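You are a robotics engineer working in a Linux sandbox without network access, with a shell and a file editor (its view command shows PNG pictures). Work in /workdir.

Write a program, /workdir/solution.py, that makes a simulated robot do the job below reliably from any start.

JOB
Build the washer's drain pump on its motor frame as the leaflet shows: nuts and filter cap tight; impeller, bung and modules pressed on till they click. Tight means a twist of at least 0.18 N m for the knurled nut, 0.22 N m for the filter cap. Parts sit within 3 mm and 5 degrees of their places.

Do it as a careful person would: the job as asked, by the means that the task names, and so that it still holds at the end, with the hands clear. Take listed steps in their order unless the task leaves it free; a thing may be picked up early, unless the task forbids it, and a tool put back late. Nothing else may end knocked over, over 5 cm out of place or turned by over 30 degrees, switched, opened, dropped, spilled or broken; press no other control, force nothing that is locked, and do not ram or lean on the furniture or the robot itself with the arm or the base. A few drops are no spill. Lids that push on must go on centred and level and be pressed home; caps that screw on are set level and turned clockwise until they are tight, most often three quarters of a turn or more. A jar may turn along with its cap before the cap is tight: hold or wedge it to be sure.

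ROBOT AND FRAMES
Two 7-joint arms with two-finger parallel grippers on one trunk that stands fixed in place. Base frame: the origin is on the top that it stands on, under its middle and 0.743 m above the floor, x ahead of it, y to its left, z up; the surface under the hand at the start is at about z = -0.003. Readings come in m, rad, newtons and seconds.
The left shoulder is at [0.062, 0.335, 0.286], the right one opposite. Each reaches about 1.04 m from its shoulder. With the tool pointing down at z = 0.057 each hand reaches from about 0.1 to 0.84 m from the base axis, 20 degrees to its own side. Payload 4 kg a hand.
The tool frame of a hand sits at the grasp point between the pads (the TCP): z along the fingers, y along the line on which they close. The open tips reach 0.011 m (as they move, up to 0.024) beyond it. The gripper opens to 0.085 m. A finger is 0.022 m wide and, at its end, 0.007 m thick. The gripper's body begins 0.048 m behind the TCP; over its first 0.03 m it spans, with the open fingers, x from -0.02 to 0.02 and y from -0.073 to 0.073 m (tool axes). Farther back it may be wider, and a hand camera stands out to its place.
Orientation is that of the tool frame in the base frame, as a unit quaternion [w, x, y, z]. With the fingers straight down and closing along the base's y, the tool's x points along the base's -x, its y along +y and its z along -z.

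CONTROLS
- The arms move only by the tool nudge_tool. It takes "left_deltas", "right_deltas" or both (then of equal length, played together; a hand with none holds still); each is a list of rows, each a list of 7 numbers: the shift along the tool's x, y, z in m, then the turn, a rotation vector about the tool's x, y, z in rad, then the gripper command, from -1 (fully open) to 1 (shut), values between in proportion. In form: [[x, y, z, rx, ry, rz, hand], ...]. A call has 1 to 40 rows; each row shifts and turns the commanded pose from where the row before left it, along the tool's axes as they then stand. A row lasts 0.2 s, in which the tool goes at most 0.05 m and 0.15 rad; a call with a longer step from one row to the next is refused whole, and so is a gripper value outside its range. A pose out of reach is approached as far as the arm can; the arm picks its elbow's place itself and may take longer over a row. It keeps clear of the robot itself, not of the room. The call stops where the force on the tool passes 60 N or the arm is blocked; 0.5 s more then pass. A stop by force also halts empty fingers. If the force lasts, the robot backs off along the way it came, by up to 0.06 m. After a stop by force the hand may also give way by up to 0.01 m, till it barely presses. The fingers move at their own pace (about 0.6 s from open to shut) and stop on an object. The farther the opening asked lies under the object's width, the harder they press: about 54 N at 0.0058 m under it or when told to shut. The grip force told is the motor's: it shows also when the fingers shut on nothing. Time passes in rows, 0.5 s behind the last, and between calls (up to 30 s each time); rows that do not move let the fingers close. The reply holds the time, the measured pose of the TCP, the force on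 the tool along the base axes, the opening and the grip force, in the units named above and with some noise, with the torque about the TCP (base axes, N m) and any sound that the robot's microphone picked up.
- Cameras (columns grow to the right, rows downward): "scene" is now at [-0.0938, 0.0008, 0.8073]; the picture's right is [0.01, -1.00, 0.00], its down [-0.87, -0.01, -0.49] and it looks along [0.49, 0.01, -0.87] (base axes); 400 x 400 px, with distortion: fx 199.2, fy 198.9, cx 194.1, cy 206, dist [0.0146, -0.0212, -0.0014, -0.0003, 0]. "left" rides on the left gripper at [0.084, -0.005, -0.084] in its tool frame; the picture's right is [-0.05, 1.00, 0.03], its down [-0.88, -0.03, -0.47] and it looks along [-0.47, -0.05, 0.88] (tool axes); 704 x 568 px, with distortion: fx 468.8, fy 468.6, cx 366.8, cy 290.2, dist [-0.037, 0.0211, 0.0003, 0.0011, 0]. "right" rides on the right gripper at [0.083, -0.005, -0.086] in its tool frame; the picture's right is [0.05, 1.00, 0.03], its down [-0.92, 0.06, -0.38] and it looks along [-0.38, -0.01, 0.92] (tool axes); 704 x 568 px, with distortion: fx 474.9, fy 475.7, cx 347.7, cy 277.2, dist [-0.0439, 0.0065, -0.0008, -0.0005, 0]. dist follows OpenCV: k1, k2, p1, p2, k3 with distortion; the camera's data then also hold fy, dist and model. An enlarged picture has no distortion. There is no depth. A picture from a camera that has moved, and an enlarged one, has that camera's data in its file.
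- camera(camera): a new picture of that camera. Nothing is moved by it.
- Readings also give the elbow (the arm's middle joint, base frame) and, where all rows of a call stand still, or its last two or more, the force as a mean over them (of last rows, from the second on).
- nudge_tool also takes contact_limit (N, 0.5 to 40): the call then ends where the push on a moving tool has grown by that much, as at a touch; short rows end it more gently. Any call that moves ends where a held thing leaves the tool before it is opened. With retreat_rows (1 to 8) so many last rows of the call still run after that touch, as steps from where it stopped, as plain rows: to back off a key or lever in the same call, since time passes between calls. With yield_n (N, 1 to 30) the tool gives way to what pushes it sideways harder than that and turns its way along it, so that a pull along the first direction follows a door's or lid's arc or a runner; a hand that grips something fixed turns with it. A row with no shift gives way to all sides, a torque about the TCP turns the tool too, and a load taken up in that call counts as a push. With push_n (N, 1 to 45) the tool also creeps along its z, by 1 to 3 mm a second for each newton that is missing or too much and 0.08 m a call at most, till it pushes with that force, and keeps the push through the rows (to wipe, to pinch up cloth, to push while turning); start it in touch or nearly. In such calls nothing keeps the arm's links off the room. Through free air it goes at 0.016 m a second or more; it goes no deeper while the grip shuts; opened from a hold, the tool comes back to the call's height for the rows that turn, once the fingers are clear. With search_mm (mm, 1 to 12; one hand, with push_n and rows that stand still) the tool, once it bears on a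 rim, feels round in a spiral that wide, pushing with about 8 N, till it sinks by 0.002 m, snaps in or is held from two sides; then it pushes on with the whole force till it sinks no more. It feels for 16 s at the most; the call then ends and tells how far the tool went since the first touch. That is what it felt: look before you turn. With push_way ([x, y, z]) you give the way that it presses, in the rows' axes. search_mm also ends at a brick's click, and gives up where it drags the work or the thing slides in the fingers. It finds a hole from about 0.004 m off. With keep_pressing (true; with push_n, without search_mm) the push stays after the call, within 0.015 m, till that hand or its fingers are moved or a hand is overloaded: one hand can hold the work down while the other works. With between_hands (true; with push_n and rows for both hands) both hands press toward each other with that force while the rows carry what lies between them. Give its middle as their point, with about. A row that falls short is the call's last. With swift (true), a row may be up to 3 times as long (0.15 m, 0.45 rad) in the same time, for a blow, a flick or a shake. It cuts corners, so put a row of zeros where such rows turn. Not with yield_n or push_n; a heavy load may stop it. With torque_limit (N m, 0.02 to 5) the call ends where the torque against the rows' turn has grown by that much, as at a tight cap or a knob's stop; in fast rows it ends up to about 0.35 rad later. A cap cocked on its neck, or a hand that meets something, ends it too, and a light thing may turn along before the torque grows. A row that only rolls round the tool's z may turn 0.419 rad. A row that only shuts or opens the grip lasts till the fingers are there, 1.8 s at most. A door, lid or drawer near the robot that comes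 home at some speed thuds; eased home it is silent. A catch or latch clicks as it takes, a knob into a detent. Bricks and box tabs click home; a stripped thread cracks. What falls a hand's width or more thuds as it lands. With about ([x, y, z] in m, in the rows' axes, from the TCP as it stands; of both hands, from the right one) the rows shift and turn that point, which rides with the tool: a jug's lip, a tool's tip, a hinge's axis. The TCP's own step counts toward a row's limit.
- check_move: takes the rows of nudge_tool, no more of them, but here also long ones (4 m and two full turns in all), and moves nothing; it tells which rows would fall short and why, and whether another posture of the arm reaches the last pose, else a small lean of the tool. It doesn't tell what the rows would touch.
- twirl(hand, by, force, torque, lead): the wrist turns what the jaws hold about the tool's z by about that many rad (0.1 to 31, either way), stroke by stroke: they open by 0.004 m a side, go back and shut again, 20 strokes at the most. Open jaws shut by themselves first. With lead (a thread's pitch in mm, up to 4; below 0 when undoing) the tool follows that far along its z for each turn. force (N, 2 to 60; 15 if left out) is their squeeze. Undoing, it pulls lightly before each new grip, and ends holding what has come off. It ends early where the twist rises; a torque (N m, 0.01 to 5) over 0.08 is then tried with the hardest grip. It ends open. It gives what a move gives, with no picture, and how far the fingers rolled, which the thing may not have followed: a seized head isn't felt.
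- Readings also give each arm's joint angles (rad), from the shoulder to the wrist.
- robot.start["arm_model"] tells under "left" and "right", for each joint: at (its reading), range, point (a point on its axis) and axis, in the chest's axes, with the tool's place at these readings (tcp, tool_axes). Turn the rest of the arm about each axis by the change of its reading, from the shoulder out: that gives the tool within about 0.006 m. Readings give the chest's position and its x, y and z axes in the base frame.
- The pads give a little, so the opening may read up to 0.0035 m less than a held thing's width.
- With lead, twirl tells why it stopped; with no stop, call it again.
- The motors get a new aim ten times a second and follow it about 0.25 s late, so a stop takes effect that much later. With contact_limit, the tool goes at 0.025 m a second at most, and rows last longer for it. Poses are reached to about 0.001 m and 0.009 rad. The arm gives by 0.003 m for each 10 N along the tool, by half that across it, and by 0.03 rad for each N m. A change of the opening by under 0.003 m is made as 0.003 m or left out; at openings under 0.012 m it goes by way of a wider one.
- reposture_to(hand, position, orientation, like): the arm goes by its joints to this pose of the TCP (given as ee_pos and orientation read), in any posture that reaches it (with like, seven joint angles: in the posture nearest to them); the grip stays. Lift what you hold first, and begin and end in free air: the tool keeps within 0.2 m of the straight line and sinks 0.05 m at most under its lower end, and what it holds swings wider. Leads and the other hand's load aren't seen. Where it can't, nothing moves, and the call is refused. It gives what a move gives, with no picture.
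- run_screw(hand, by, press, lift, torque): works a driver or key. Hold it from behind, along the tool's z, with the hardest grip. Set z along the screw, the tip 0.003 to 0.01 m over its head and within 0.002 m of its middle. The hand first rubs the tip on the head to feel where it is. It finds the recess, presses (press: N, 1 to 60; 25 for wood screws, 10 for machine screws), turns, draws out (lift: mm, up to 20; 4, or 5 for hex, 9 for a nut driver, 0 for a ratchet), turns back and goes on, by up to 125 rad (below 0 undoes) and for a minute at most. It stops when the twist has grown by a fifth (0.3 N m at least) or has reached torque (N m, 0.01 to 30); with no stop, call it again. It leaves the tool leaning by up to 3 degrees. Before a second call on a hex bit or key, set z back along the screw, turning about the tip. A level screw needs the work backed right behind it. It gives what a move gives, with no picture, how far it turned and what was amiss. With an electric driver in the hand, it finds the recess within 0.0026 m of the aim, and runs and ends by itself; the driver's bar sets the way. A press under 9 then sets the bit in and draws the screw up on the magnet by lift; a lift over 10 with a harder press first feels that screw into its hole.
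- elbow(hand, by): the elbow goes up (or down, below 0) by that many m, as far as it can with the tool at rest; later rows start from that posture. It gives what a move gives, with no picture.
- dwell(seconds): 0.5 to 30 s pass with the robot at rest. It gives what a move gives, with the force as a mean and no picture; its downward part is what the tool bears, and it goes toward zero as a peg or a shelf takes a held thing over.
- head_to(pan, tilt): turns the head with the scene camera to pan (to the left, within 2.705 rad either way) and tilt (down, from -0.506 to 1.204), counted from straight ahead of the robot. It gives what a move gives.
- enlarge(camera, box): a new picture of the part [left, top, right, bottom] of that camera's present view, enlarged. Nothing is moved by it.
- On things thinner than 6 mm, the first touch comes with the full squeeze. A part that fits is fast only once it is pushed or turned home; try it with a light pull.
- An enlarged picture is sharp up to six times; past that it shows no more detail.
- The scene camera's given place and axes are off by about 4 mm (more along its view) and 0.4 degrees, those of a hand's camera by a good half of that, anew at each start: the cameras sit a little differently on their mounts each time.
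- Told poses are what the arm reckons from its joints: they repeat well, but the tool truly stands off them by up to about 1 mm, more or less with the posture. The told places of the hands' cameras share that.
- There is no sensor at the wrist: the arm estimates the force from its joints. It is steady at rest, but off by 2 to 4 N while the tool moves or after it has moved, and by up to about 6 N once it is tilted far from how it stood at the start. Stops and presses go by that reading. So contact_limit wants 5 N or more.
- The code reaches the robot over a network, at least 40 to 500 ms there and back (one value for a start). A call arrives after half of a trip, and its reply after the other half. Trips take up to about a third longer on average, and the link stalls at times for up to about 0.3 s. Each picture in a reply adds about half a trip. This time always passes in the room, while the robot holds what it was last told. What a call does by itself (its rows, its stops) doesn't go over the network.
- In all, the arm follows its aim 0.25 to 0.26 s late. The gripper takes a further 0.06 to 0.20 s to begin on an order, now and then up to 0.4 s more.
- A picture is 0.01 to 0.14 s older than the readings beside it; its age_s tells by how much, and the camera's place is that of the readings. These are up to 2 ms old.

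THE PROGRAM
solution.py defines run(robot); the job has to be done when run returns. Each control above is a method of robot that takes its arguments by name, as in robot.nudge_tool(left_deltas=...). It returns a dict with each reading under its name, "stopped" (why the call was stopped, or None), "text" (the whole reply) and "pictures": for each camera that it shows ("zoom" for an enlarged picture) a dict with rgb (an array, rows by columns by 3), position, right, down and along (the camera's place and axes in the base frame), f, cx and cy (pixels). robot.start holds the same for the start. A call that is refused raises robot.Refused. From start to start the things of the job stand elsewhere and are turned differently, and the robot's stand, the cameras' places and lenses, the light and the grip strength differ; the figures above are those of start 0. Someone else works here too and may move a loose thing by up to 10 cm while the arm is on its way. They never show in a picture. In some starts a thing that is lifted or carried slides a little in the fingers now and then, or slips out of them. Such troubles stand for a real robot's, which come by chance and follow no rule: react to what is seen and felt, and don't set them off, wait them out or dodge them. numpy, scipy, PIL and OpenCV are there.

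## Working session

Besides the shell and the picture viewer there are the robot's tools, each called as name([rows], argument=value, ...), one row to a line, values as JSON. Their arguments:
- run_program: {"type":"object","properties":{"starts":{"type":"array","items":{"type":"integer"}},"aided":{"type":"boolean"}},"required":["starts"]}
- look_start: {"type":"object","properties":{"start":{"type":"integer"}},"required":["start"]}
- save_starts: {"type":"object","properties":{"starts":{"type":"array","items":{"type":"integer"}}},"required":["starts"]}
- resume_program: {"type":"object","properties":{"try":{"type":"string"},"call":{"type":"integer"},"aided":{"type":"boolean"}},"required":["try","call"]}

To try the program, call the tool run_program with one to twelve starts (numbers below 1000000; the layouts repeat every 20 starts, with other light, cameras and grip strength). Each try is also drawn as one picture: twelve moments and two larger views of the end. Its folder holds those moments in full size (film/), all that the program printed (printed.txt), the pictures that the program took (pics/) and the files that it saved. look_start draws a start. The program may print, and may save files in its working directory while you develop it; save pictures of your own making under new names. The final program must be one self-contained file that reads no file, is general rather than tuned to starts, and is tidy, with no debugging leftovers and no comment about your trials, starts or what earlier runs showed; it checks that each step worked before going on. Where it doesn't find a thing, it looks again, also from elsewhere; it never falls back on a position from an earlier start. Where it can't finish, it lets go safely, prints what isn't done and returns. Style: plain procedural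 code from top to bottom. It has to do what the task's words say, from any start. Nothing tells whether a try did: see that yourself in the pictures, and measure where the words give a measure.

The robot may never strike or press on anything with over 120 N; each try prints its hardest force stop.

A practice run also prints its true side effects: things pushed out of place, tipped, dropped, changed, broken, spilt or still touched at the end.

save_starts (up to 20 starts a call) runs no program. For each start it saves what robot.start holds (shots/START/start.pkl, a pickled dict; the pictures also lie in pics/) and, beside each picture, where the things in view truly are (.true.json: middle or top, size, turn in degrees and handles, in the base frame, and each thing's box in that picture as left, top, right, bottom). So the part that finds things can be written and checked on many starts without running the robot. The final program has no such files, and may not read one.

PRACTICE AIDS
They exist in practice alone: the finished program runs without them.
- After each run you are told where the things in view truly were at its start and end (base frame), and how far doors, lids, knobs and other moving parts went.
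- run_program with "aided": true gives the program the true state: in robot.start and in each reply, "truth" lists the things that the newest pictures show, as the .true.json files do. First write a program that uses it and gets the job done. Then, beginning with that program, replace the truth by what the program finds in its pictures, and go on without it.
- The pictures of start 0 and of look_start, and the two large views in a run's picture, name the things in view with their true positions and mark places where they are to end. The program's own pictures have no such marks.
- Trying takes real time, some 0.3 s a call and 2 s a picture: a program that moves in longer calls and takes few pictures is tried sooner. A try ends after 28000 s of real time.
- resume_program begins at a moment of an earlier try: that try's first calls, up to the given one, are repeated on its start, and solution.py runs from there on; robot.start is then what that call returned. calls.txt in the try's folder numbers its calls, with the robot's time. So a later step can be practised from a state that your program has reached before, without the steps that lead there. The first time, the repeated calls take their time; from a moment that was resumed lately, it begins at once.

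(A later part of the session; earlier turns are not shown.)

View /workdir/tmp/m138.png

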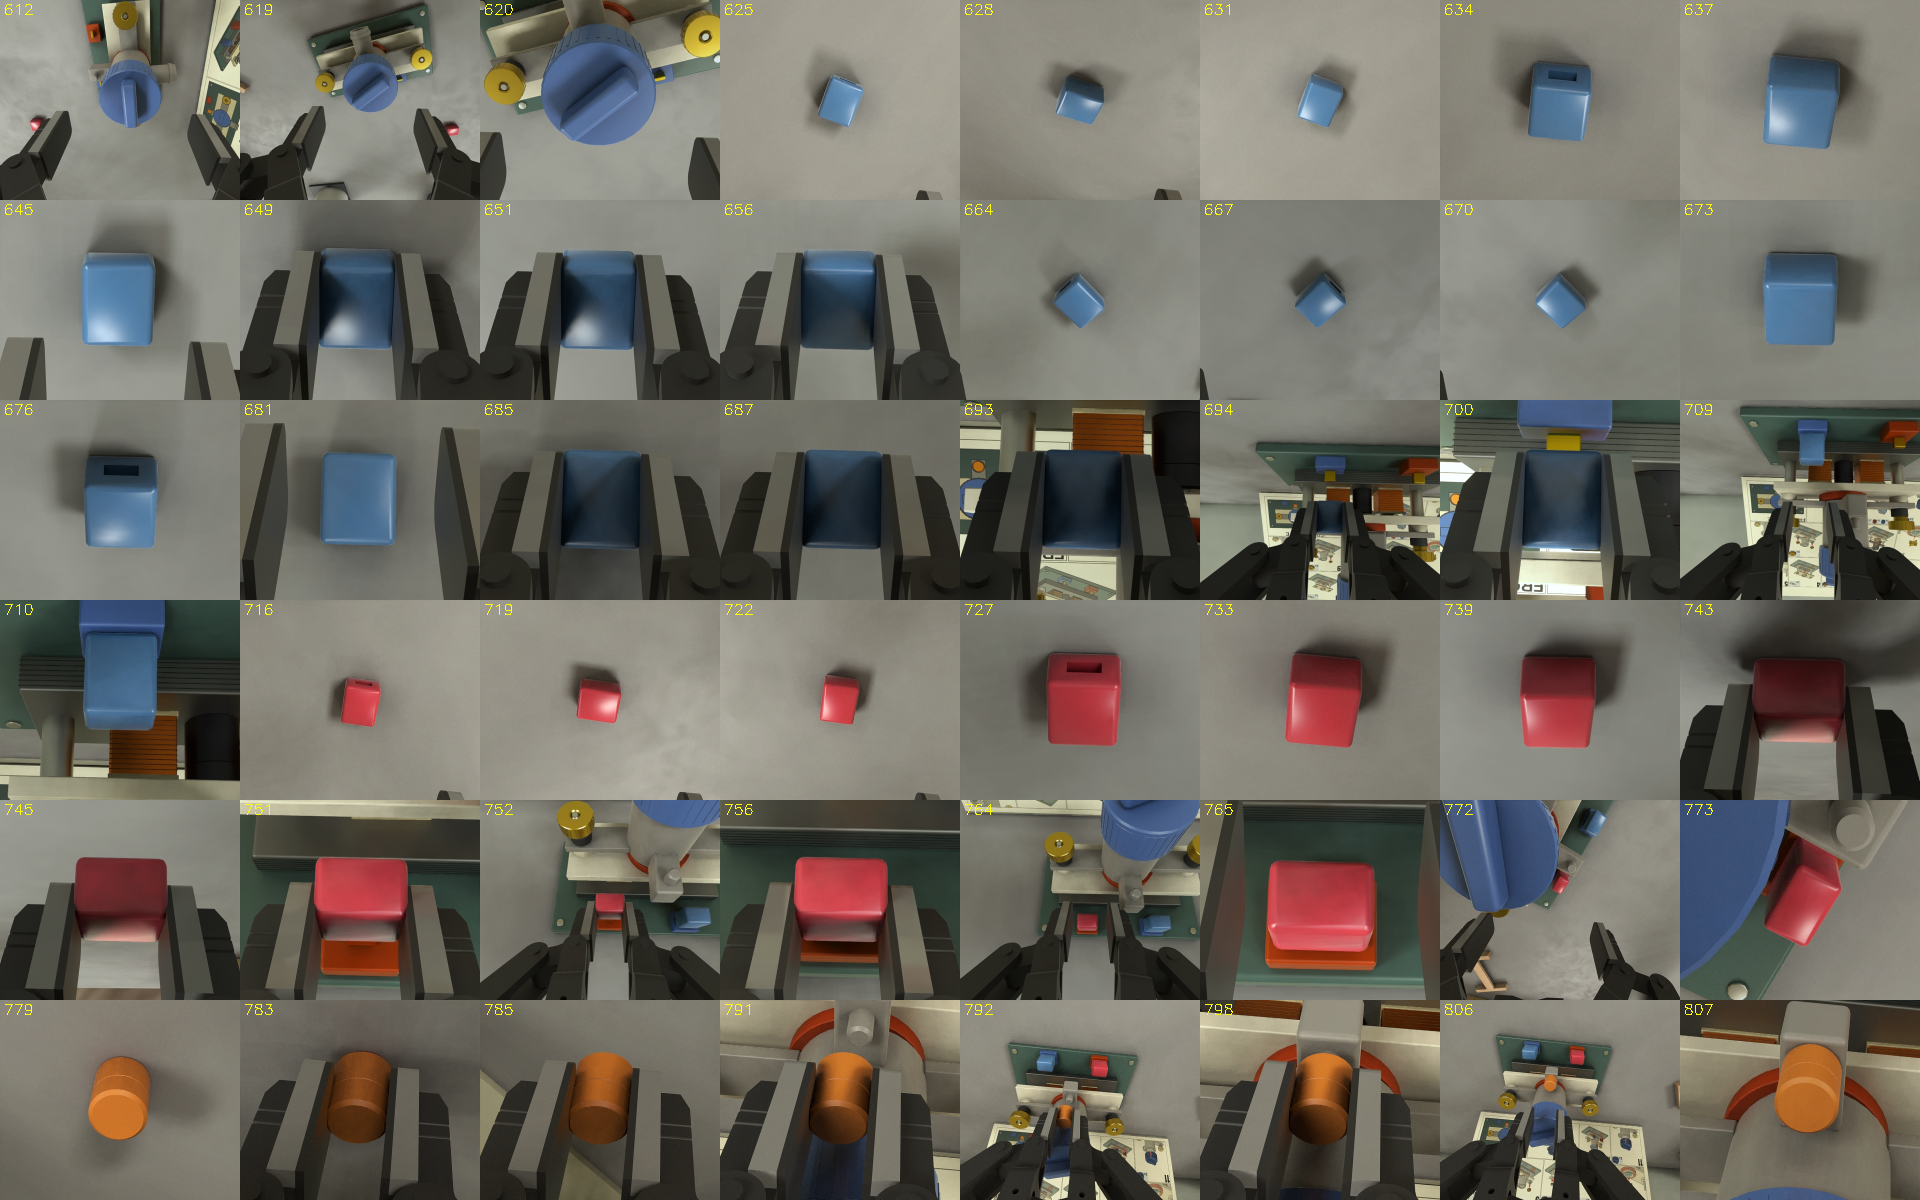

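View /workdir/tmp/m048.png

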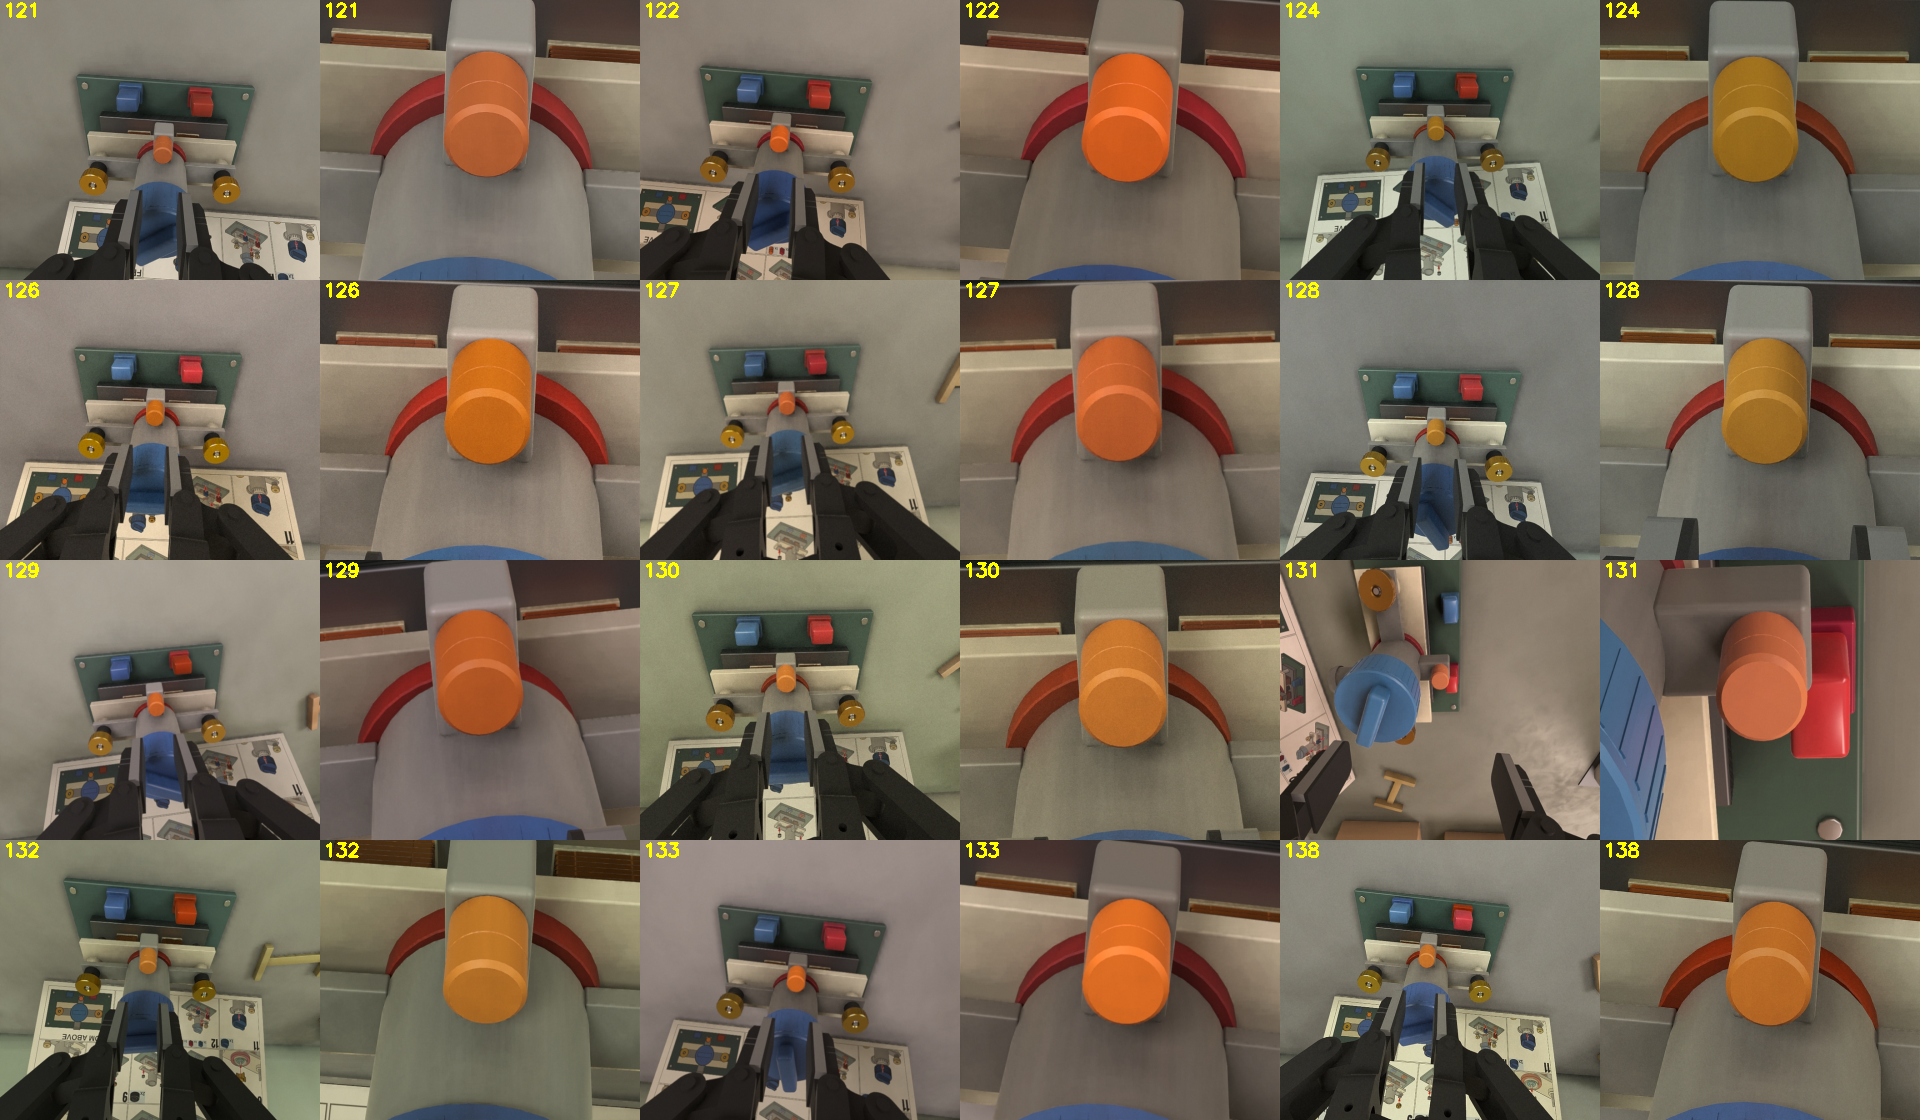

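```bash
cd /workdir && sed -n 520,1050p solution.py
```

```text
    return [resting(kind, place, down, yaw) for down in downs
            for yaw in np.arange(0, 6.2 * (KINDS[kind]["period"] if abs(down[2]) > 0.99 else 1) + 0.01, step)]


def likeness(view, kind, where, support, covers):
    """How well the view shows the part at a pose at which that share of its outline was met (0 to about 1)."""
    share, seen = paint_share(view, shape_of(kind, where), KINDS[kind]["paints"], covers)
    return support / FAINT.get(kind, 1) * np.clip(KINDS[kind]["plain"] + 1.7 * share, 0, 1) * min(1, 2 * seen)


def facing(view, where, covers):
    """The housing's pose or the one half a turn from it, whichever has its spout where the view shows it."""
    body, spouts = shape_of("housing")[:4], shape_of("housing")[4:]
    return max((where, where @ spin(np.pi * Z)), key=lambda way: fit(
        [view], spouts, way, [0.2 * MM] * 3 + [0.002] * 3, covers + placed(body, way), 0.6 * MM)[1])


def lying_rotor(view, guess, play, covers):
    """Pose and score of the rotor on its side. The gleam on its shaft would mislead a fit, so only the body is fitted,
    which looks a little slim as its flanks mirror the bench."""
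    body, shaft = placed(disc(11.15, 0, 29, 1), np.eye(4), world["scale"] * MM), shape_of("rotor")[1:]
    where, support = fit([view], body, guess, play, covers, 2.5 * MM)
    ways = [where, where @ pose(corners(body)[:, 2].max() * Z, turn(np.pi * Y))]
    shares = [paint_share(view, placed(shaft, way), "detail", covers)[0] for way in ways]
    score = likeness(view, "rotor", where, support, covers) * np.clip(0.4 + 2 * max(shares), 0, 1)
    return ways[np.argmax(shares)], score


def locate(view, kind, poses, spread, covers=()):
    """The pose near one of the given ones at which the view shows the part best, and a score (0 to 1)."""
    shape, paints, plain, covers = shape_of(kind), KINDS[kind]["paints"], KINDS[kind]["plain"], list(covers)
    size = length(np.ptp(corners(shape), axis=0))
    lift, tilt = (6 * MM, 0.1) if kind == "plate" else (0.05 * MM, 0.002)
    play, found = [5 * MM, 5 * MM, lift, tilt, tilt, 0.15], []
    for guess, _ in match(view, shape, poses, spread, plain < 0.5 and paints, covers)[:2]:
        if kind == "rotor" and guess[2, 2] < 0.9:
            found.append(lying_rotor(view, guess, play, covers))
            continue
        where, support = fit([view], shape, guess, play, covers, MM + size / 50)
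        if kind == "housing" and abs(where[2, 2]) > 0.9:
            where, support = fit([view], shape, facing(view, where, covers), play, covers, MM)
        found.append((where, likeness(view, kind, where, support, covers)))
    return max(found, key=lambda entry: entry[1])


def silhouette(view, shape, margin):
    """Which pixels lie within the outlines of the shape's solids or that many pixels off them."""
    mask = np.zeros(view["rgb"].shape[:2], np.uint8)
    for body in shape:
        cv2.fillConvexPoly(mask, cv2.convexHull(np.int32(project(view, body["points"]))), 1)
    return cv2.dilate(mask, np.ones((2 * margin + 1,) * 2)) > 0


def seen_from_above(views, paints, height, covers):
    """Spots of a level 4 mm grid over the bench, and the paint that each view shows there (NaN if it does not)."""
    spots = CORNER + 4 * MM * (grid(range(240), range(420)) + 0.25)
    spots = np.dstack([spots, np.full(spots.shape[:2], world["level"] + height)])
    layers = []
    for view in views:
        image = np.where(silhouette(view, covers, 3) | silhouette(view, view["fingers"], 10),
                         np.float32(np.nan), painted(view, paints))
        pixels = project(view, spots)
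        layers.append(np.where(in_picture(view, pixels), sample(image, pixels), np.nan))
    return spots, np.array(layers)


def likely_places(views, kind, covers, count):
    """Places where the views show a patch of the part's paint and size; likeliest first."""
    width, height = KINDS[kind]["patch"]
    paint = 0
    for paints, weight in ((KINDS[kind]["paints"], 1), ("detail", KINDS[kind]["plain"] ** 2)):
        spots, layers = seen_from_above(views, paints, height * MM, covers)
        paint += weight * np.nansum(layers, 0) / (np.isfinite(layers).sum(0) + 0.5)
    paint *= world["cartons"] < 0.04
    merit = ndimage.gaussian_filter(paint, width / 12) - ndimage.gaussian_filter(paint, width / 4)
    peaks = (merit == ndimage.maximum_filter(merit, width // 4 | 1)) & (merit > 0.03)
    peaks &= (np.abs(spots[..., 0] - 0.41) < 0.41) & (np.abs(spots[..., 1]) < 0.66)
    return spots[peaks][np.argsort(-merit[peaks])[:count]]


def clarity(view, place, covers):
    """How well a view shows what lies round a place."""
    points = place + circle(0.025, 0, 8)
    seen = in_picture(view, project(view, points)) & ~hidden(points, view["eye"][:3, 3], covers + view["fingers"])
    return seen.mean() ** 2 * view["f"] / length(place - view["eye"][:3, 3])


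def agreement(views, kind, where, spread, covers):
    """The score of the two views that show the part best near this pose, less for how far they place it apart."""
    found = sorted(((*locate(view, kind, [where], spread, covers), view) for view in views),
                   key=lambda entry: entry[1])[-2:]
    apart = length(apply(found[0][0] - found[-1][0], middle_of(kind))[:2]) / gap(found[0][2]["eye"], where)[0]
    return (found[0][1] + found[-1][1]) / 2 - np.clip(10 * apart - 0.1, 0, 0.15)


def search(views, kind, downs, covers, count, places=12):
    """Up to count poses at which the views agree on such a part, with their scores; best first."""
    found = []
    for place in likely_places(views, kind, covers, places):
        if sum(score > 0.85 for _, score in distinct(found, 0.012, 9)) >= count:
            break
        best = sorted(views, key=lambda view: -clarity(view, place, covers))[:3]
        spread = 0.006 + min(0.25 * np.ptp(corners(shape_of(kind))), 0.03)
        where, score = max((locate(view, kind, stances(kind, place, downs), spread, covers) for view in best[:2]),
                           key=lambda entry: entry[1])
        if score > 0.3:
            found.append((where, agreement(best, kind, where, 3 * MM, covers)))
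    return distinct(found, 0.012, 9)


def likely_points(views, kind, covers, count):
    """Points at any height at which several views show a patch of the part's paint and size; likeliest first."""
    width, points, merits = min(KINDS[kind]["patch"][0], 56), [], []
    for height in np.arange(0.005, 0.17, 0.005):
        higher = [dict(points=np.maximum(body["points"], [-9, -9, world["level"] + height])) for body in covers
                  if body["points"][:, 2].max() > world["level"] + height - 0.004]
        spots, layers = seen_from_above(views, KINDS[kind]["paints"], height, higher)
        narrow, wide = (ndimage.gaussian_filter(np.nan_to_num(layers), (0, blur, blur))
                        for blur in (width / 12, width / 4))
        merit = np.where(np.isfinite(layers), narrow - wide, 1).min(0)
        merits.append(merit * (np.isfinite(layers).sum(0) > 1) * (world["cartons"] < 0.04))
        points.append(spots)
    merits = np.array(merits)
    peaks = (merits == ndimage.maximum_filter(merits, (7, 5, 5))) & (merits > 0.02)
    return np.array(points)[peaks][np.argsort(-merits[peaks])[:count]]


def search_askew(views, kind, covers, guesses):
    """Poses and scores for a part that may lie on or against something, any way up."""
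    shape, size, found = shape_of(kind), size_of(kind), []
    ways = [spin(tilt * axis) @ spin(yaw * Z) @ pose(-middle_of(kind)) for tilt in np.linspace(0, np.pi, 9)
            for axis in circle(1, 0, 1 + int(14 * np.sin(tilt)))
            for yaw in np.arange(0, 6 * KINDS[kind]["period"] + 0.1, 0.39)]
    for guess in guesses + list(likely_points(views, kind, covers, 8)):
        clear = sorted(views, key=lambda view: -clarity(view, guess if guess.ndim == 1 else guess[:3, 3], covers))[:3]
        starts = [(guess, 0)] if guess.ndim == 2 else match(
            clear[0], shape, [pose(guess) @ way for way in ways], 0.008 + size / 8, KINDS[kind]["paints"], covers)
        for where, _ in starts[:5]:
            for reach in (2 * MM + size / 20, MM + size / 50):
                where, _ = fit(clear, shape, where, [8 * MM] * 3 + [0.3] * 3, covers, reach)
            if bottom_of(kind, where) > world["level"] - 0.003:
                found.append((where, agreement(clear, kind, where, MM, covers) - 0.05 + 0.02 * where[2, 2]))
        if any(score > 0.75 for _, score in found):
            break
    return found


def sightings(views, kind):
    """Poses at which the views seem to show such a part, flat on the bench or else askew, with scores; best first."""
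    covers = things()
    found = [entry for down in KINDS[kind]["downs"] for entry in search(views, kind, [down], covers, 1)]
    found = distinct(found, 0.012, 0.5)
    if len(views) > 1 and not any(score > 0.85 for _, score in found):
        found += search_askew(views, kind, covers, [where for where, _ in found[:2]])
    return distinct(found, 0.015, 9)


# ---------------------------------------------------------------- what is in the way
# The bench is mapped as heights over its top, on a grid of 2 mm.

CELL = 2 * MM
ALOFT = 0.045
HOVER = 0.06
MARGINS = np.array([-2, 0, 2, 4, 6, 10, 16, 22]) * MM


def rise_across(views, points):
    """How much the brightness rises from column to column of a grid of points, over all rows and views."""
    rises = []
    for view in views:
        pixels = project(view, points)
        light = np.where(silhouette(view, view["fingers"], 10), np.float32(np.nan), view["tones"][..., 0])
        light = np.where(in_picture(view, pixels), sample(light, pixels), np.nan)
        rises.append(np.tanh(ndimage.correlate1d(light, [-0.5] * 5 + [0] + [0.5] * 5)))
    return np.nansum(rises, (0, 1)) / (np.isfinite(rises).sum((0, 1)) + 5)


def find_leaflet(views):
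    """The shape of the leaflet's board, which leans back behind the frame."""
    backs, sides = np.arange(0.07, 0.22, 0.002), np.arange(-0.34, 0.34, 0.002)
    strip = backs[:, None] * Y + np.linspace(-0.12, 0.12, 25)[:, None, None] * X
    turns = [world["frame"] @ spin(angle * Z) for angle in np.arange(-0.2, 0.2, 0.015)]
    rises = np.array([rise_across(views, apply(turned, strip + 2 * MM * Z)) for turned in turns])
    foot = turns[rises.max(1).argmax()] @ pose(backs[rises.max(0).argmax()] * Y)
    board = sides[:, None] * X + np.linspace(0.01, 0.2, 30)[:, None, None] * Y
    rises = rise_across(views, apply(foot @ spin(SLOPE * X), board))
    widths = sides - sides[:, None]
    merits = (rises[:, None] - rises) * (np.abs(widths - 0.41) < 0.04)
    left, right = sides[merits.max(1).argmax()], sides[merits.max(0).argmax()]
    return placed(SHAPES["leaflet"], foot @ pose((left + right) / 2 * X), (right - left) / 424)


def find_wall(views):
    """How far behind the frame the wall rises, as told by the dark gap between it and the bench."""
    backs, sides = np.arange(0.25, 0.45, 0.0015), np.linspace(-0.6, 0.6, 60)
    rises = rise_across(views, apply(world["frame"], backs[:, None] * Y + sides[:, None, None] * X))
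    return backs[3 + (rises[6:] - rises[:-6]).argmax()]


def carton_heights(views, paints, covers):
    """Heights of the cartons: they stand as high as all views show card, or labels within card."""
    for view in views:
        card = cv2.morphologyEx(np.uint8(painted(view, paints) > 0.5), cv2.MORPH_OPEN, np.ones((3, 3)))
        regions, _ = ndimage.label(~(cv2.dilate(card, np.ones((5, 5))) > 0) & ~silhouette(view, view["fingers"], 8))
        view["carton"] = cv2.erode(np.uint8(255 * ((np.bincount(regions.ravel()) < 28000)[regions] | (regions == 0))),
                                   np.ones((5, 5)))
    standing, heights = True, np.float32(0)
    for height in np.arange(0.003, 0.23, 0.015):
        _, layers = seen_from_above(views, "carton", height, covers)
        standing = standing & ~(layers < 0.5).any(0) & (layers > 0.5).any(0)
        heights = heights + np.float32(0.015) * standing
    heights = cv2.morphologyEx(heights, cv2.MORPH_CLOSE, np.ones((5, 5)))
    cores = cv2.morphologyEx(np.uint8(heights > 0.04), cv2.MORPH_OPEN, np.ones((9, 9)))
    return cv2.dilate(heights, np.ones((5, 5))) * (heights > 0) * cv2.dilate(cores, np.ones((9, 9)))


def wood_heights(views, covers):
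    """Heights of the flat wooden things on the bench."""
    _, layers = seen_from_above(views, "wood", 0.011, covers)
    regions, _ = ndimage.label(np.nansum(layers, 0) > 0.5 * (np.isfinite(layers).sum(0) + 0.5))
    return np.float32(0.012) * ndimage.binary_dilation((np.bincount(regions.ravel()) > 12)[regions] & (regions > 0))


def footprint(body):
    return cv2.convexHull(np.int32((body["points"][:, :2] - CORNER) / CELL + 0.5))


def height_map(shape):
    """The heights of cartons and wood with the solids of a shape added."""
    heights = cv2.resize(world["cartons"], None, fx=2, fy=2, interpolation=cv2.INTER_NEAREST)
    for body in shape:
        cells = cv2.findNonZero(cv2.fillConvexPoly(np.zeros(heights.shape, np.uint8), footprint(body), 1))
        if cells is not None:
            (columns, rows), roof = cells[:, 0].T, body["planes"][body["planes"][:, 2] > 0.1]
            tops = (-((CORNER + CELL * cells[:, 0]) @ roof[:, :2].T + roof[:, 3]) / roof[:, 2]).min(1)
            heights[rows, columns] = np.maximum(heights[rows, columns], tops - world["level"])
    return heights


def things(without=None):
    """The shapes of the frame, the leaflet and every part whose place is known, but for one."""
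    known = [part for part in parts if part is not without and part["pose"] is not None]
    return sum((shape_of(part["kind"], part["pose"]) for part in known),
               shape_of("frame", world["frame"]) + world["leaflet"])


def widened(heights):
    """A height map with all that stands up in it widened by each of the margins."""
    return np.array([cv2.morphologyEx(heights, cv2.MORPH_DILATE if cells > 0 else cv2.MORPH_ERODE,
                                      cv2.getStructuringElement(cv2.MORPH_ELLIPSE, (2 * abs(cells) + 1,) * 2))
                     for cells in np.int32(np.round(MARGINS / CELL))])


def obstacles(shape):
    """Maps of the shape, the cartons and the robot's stands: their tops, and floors and ceilings under overhangs."""
    stands = [disc(75, 0, 330, at=place[:2] / MM)[0] for place in (shoulder("left"), shoulder("right"), -0.03 * X)]
    bodies = [(body["points"][:, 2].min() - world["level"], body) for body in shape + placed(stands, np.eye(4), MM)]
    tops, floors = (height_map([body for bottom, body in bodies if bottom < limit]) for limit in (1, ALOFT))
    ceilings = np.ones_like(tops)
    for bottom, body in sorted(bodies, key=lambda entry: -entry[0]):
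        if bottom >= ALOFT:
            cv2.fillConvexPoly(ceilings, footprint(body), bottom)
    return dict(tops=widened(tops), floors=widened(floors), ceilings=-widened(-ceilings))


def depths_in(maps, points):
    """How far the points lie under the surface of each height map."""
    columns, rows = np.clip(np.int32((points[:, :2] - CORNER) / CELL + 0.5), 0, np.array(maps.shape[:-3:-1]) - 1).T
    return maps[..., rows, columns] + world["level"] - points[:, 2]


def skin(shape, spacing):
    """Points all over the surface of a shape."""
    points = []
    for body in shape:
        spans = [np.linspace(low, high, int((high - low) / spacing) + 2)
                 for low, high in zip(body["points"].min(0), body["points"].max(0))]
        lattice = np.stack(np.meshgrid(*spans), -1).reshape(-1, 3)
        outside = (lattice @ body["planes"][:, :3].T + body["planes"][:, 3]).max(1)
        points += [lattice[(outside < 0.5 * MM) & (outside > -0.7 * spacing)],
                   body["points"][::1 + len(body["points"]) // 70]]
    return np.vstack(points)


def hand_points(hand, opening):
    return np.vstack([skin(finger_shape(opening), 7 * MM), skin(wrist_shape(arms[hand]["mount"]), 16 * MM)])


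def wall_excess(target, points):
    """By how much the wrist or these points of the tool come nearer to the wall at the target than they should."""
    target = inverse(world["frame"]) @ target
    farthest = max((points @ target[1, :3]).max(), WRIST @ target[1, :3] + 0.075) + target[1, 3]
    return max(farthest + 0.03 - world["wall"], 0)


def crowding(maps, target, points, under=False):
    """How near these points of the tool come to anything at the target: 0 if well clear, from 1 on in touch.
    The room beneath overhangs counts as free only if they may go under."""
    wanted, spots = np.interp(-points[:, 2], [0, 0.09], [0.007, 0.026]), apply(target, points)
    depths = depths_in(maps["tops"], spots)
    if under:
        depths = np.maximum(depths_in(maps["floors"], spots), np.minimum(depths, -depths_in(maps["ceilings"], spots)))
    near = depths + np.minimum(MARGINS[:, None], wanted - 0.007) > 0
    return ((near * np.clip(1 - MARGINS[:, None] / wanted, 0, 1) ** 2).max() + max(depths[0].max(), 0) / 0.01
            + (wall_excess(target, points) / 0.018) ** 2)


def way_out(maps, target, points):
    """How crowded the better way from the target is, and that way: straight up, or back along the fingers."""
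    up = crowding(maps, target, points)
    back = np.inf if up < 0.5 else 0.2 + max(crowding(maps, target @ pose(-share * HOVER * Z), points, share < 1)
                                             for share in (0, 0.5, 1))
    return (up, Z) if up <= back else (back, -target[:3, 2])


# ---------------------------------------------------------------- moving the arms

OPEN = 0.085
STRETCH = 0.716
STIFFNESS = 2700
WRIST = -0.31 * Z
DOWN = pose(axes=np.diag([-1.0, 1.0, -1.0]))
state = {}
arms = {}


class Trouble(Exception):
    """A step did not go as intended."""


# A step also fails where a picture gives numbers that nothing can be made of.
MISHAPS = (Trouble, ValueError, cv2.error)


def call(control, **arguments):
    try:
        reply = getattr(state["robot"], control)(**arguments)
    except state["robot"].Refused as refusal:
        raise Trouble(f"{control} was refused: {refusal}") from None
    if "time_s" in reply:
        state["reply"] = reply
    state["clicked"] |= any(sound in str(reply.get("heard")) for sound in ("snap", "click"))
    return reply


def reading(hand, name):
    return np.array(state["reply"][f"{hand}_{name}"], float)


def tool(hand):
    return pose(reading(hand, "ee_pos"), Rotation.from_quat(np.roll(reading(hand, "orientation"), -1)).as_matrix())


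def downward(place, yaw=0.0, lean=0.0):
    """A tool pose that points down, its camera looking towards yaw; lean tips the camera's side up."""
    return pose(place, turn(yaw * Z)) @ DOWN @ spin(lean * Y)


def other(hand):
    return HANDS[hand == "left"]


def shoulder(hand):
    return apply(state["chest"], arms[hand]["model"]["point"][1])


def heading_of(hand, place):
    return np.arctan2(*(place - shoulder(hand))[1::-1])


def forward(hand, joints):
    """The tool's pose at these joint angles, and a point on and the direction of each joint's axis."""
    model = arms[hand]["model"]
    chain, points, axes = state["chest"], [], []
    for point, axis, angle in zip(model["point"], model["axis"], joints - model["at"]):
        points.append(apply(chain, point))
        axes.append(chain[:3, :3] @ axis)
        rotation = turn(axis * angle)
        chain = chain @ pose(point - rotation @ point, rotation)
    return chain @ pose(model["tcp"], model["tool_axes"].T), np.array(points), np.array(axes)


def off_mast(points):
    """Distances from the head's mast, which leans back between the arms."""
    return length(np.cross(points - 0.11 * Z, unit(Z - 0.25 * X)))


def posture(hand, target, margin=0.1):
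    """Joint angles, elbow up, that reach the target clear of the mast and the joints' ends; None if there are none."""
    model = arms[hand]["model"]
    wrist = apply(inverse(state["chest"]) @ target, WRIST) - model["point"][1]
    if not 0.24 < length(wrist) < STRETCH - 0.1 * margin:
        return None
    heading = np.arctan2(wrist[1], wrist[0]) * model["axis"][0, 2]
    joints = np.array([heading, 0.5, 0, 1.6, 0, 1.04, 0])
    joints[6] = yaw_of(inverse(forward(hand, joints)[0]) @ target) * np.sign(model["axis"][6] @ model["tool_axes"][2])
    for _ in range(25):
        now, points, axes = forward(hand, joints)
        miss = np.r_[target[:3, 3] - now[:3, 3], 0.3 * cv2.Rodrigues(target[:3, :3] @ now[:3, :3].T)[0][:, 0]]
        if length(miss) < 0.2 * MM:
            joints = wrap(joints)
            slack = np.minimum(joints - model["range"][:, 0], model["range"][:, 1] - joints)
            clear = off_mast(np.linspace(points[3], points[5], 8)).min() > 0.15 + 0.2 * margin
            return joints if clear and (slack > margin * np.array([1, 1, 1, 0.3, 1, 1, 3])).all() else None
        slopes = np.vstack([np.cross(axes, now[:3, 3] - points).T, 0.3 * axes.T]) * [1, 1, 0, 1, 1, 1, 1]
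        step = slopes.T @ np.linalg.solve(slopes @ slopes.T + 1e-5 * np.eye(6), miss)
        joints = joints + step * min(1, 0.5 / np.abs(step).max())
    return None


def between(start, end, share):
    return pose(start[:3, 3] + share * (end[:3, 3] - start[:3, 3]),
                start[:3, :3] @ turn(share * turn_vector(inverse(start) @ end)))


def line(start, end, stride=0.045, swing=0.14):
    """Poses from just after start to end, in even steps."""
    count = int(max(np.divide(gap(start, end), (stride, swing)))) + 1
    return [between(start, end, share) for share in np.arange(1, count + 1) / count]


def aim(hand):
    """The pose that the arm is commanded to. The readings scatter round it, and rows start from it."""
    return arms[hand]["aim"]


def reckon_aim(hand, anew, force=0.0):
    """Refine the aim with the latest reading, or take it anew from the reading and the downward push."""
    arm, now = arms[hand], raised(tool(hand), -force / STIFFNESS)
    anew = anew or np.greater(gap(now, arm["aim"]), (0.003, 0.03)).any()
    arm["readings"] = 1 if anew else min(arm["readings"] + 1, 6)
    arm["aim"] = now if anew else between(arm["aim"], now, 1 / arm["readings"])


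def rows_for(hand, poses):
    steps = [inverse(before) @ after for before, after in zip([aim(hand)] + poses, poses)]
    return [np.r_[step[:3, 3], turn_vector(step), 1 - 2 * arms[hand]["opening"] / OPEN].tolist() for step in steps]


def follow(hand, poses, opening=None, **options):
    """Send the tool through these poses, one row each. Returns the reply."""
    if opening is not None:
        arms[hand]["opening"] = float(np.clip(opening, 0, OPEN))
    rows = rows_for(hand, line(aim(hand), poses[0])[:-1] + poses)
    for first in range(0, len(rows), 40):
        reply = call("nudge_tool", **{f"{hand}_deltas": rows[first:first + 40]}, **options)
        if reply["stopped"]:
            break
    if arms[hand]["hold"] and "left the tool" in str(reply["stopped"]):
        arms[hand]["hold"]["gone"] = True
    moved, arms[hand]["aim"] = poses[-1] is not aim(hand), poses[-1]
    if "push_n" in options:
        reckon_aim(hand, True, reading(hand, "wrist_force")[2])
    elif reply["stopped"] or moved and not options:
        reckon_aim(hand, bool(reply["stopped"]))
    return reply


def move(hand, target, opening=None, stride=0.045, **options):
    return follow(hand, line(aim(hand), target, stride) + [target], opening, **options)


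def cruise(hand, poses, opening=None):
    """Follow poses on which nothing should stop the hand."""
    stopped = follow(hand, poses + poses[-1:], opening)["stopped"]
    if stopped:
        raise Trouble(stopped)


def push(hand, poses, force, **options):
    """Follow the poses while pressing straight down. Returns whether the robot ended the push."""
    reply = follow(hand, poses, push_n=force, push_way=(-aim(hand)[2, :3]).tolist(), **options)
    return bool(reply["stopped"])


def grip(hand, opening):
    follow(hand, [aim(hand)], opening)
    return float(reading(hand, "grip_width"))


def swing_path(hand, target, goal):
    """Poses from the tool to the target round the shoulder, turning the wrist the way its joint allows."""
    start, now = aim(hand), reading(hand, "joint angles")
    ends = np.array([start[:3, 3], target[:3, 3]]) - shoulder(hand)
    radii, headings = length(ends[:, :2]), np.arctan2(ends[:, 1], ends[:, 0])
    distance = length([radii.max() * (headings[1] - headings[0]), radii[1] - radii[0], ends[1, 2] - ends[0, 2]])
    stages = [forward(hand, now + share * (goal - now))[0] for share in np.linspace(0, 1, 13)]
    count = int(max(distance / 0.04, sum(gap(a, b)[1] for a, b in zip(stages, stages[1:])) / 0.13)) + 1
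    path = []
    for share in np.arange(1, count) / count:
        radius, heading, height = (np.interp(share, [0, 1], v) for v in (radii, headings, ends[:, 2]))
        path.append(pose(shoulder(hand) + [radius * np.cos(heading), radius * np.sin(heading), height],
                         forward(hand, now + share * (goal - now))[0][:3, :3]))
    return [start] + path + [target]


def within_reach(hand, target):
    """The target, drawn in towards the shoulder if the arm is too short for it."""
    wrist = apply(target, WRIST) - shoulder(hand)
    excess = length(wrist[:2]) - np.sqrt(max((STRETCH - 0.006) ** 2 - wrist[2] ** 2, 0.04))
    return pose(-max(excess, 0) * unit(wrist * [1, 1, 0])) @ target


def draped(hand, path, points):
    """The path lifted into one arc on which these points of the tool clear the wall and all that is on the bench."""
    path = [pose(-wall_excess(step, points) * world["frame"][:3, 1]) @ step for step in path]
    roof = np.maximum(obstacles(things())["tops"][-1], 0.06) + 0.018
    lifts = [max(0, depths_in(roof, apply(step, points)).max()) for step in path]
    heights = np.array([step[2, 3] for step in path]) + lifts
    heights = np.maximum(heights, ndimage.maximum_filter1d(heights * (np.array(lifts) > 0), 3))
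    heights = np.minimum(np.maximum.accumulate(heights), np.maximum.accumulate(heights[::-1])[::-1])
    return [within_reach(hand, raised(step, height - step[2, 3])) for step, height in zip(path, heights)]


def reposture(hand, target, joints):
    """Let the arm go by its joints to the target, in the posture nearest to these joint angles."""
    call("reposture_to", hand=hand, position=target[:3, 3].tolist(), like=joints.tolist(),
         orientation=np.roll(Rotation.from_matrix(target[:3, :3]).as_quat(), 1).tolist())
    reckon_aim(hand, True)


def travel(hand, target, opening=None):
    """Take the hand and its load up, across and down to the target."""
    goal = posture(hand, target, 0)
    if goal is None:
        raise Trouble(f"the {hand} arm does not reach")
    widths = [float(reading(hand, "grip_width"))] + ([] if opening is None else [opening])
    points, hold = [hand_points(hand, width) for width in widths], arms[hand]["hold"]
    if hold:
        points.append(apply(hold["pose"], skin(shape_of(hold["part"]["kind"]), 0.008)) + 0.005 * Z)
    arc = draped(hand, swing_path(hand, target, goal), np.vstack(points))
```

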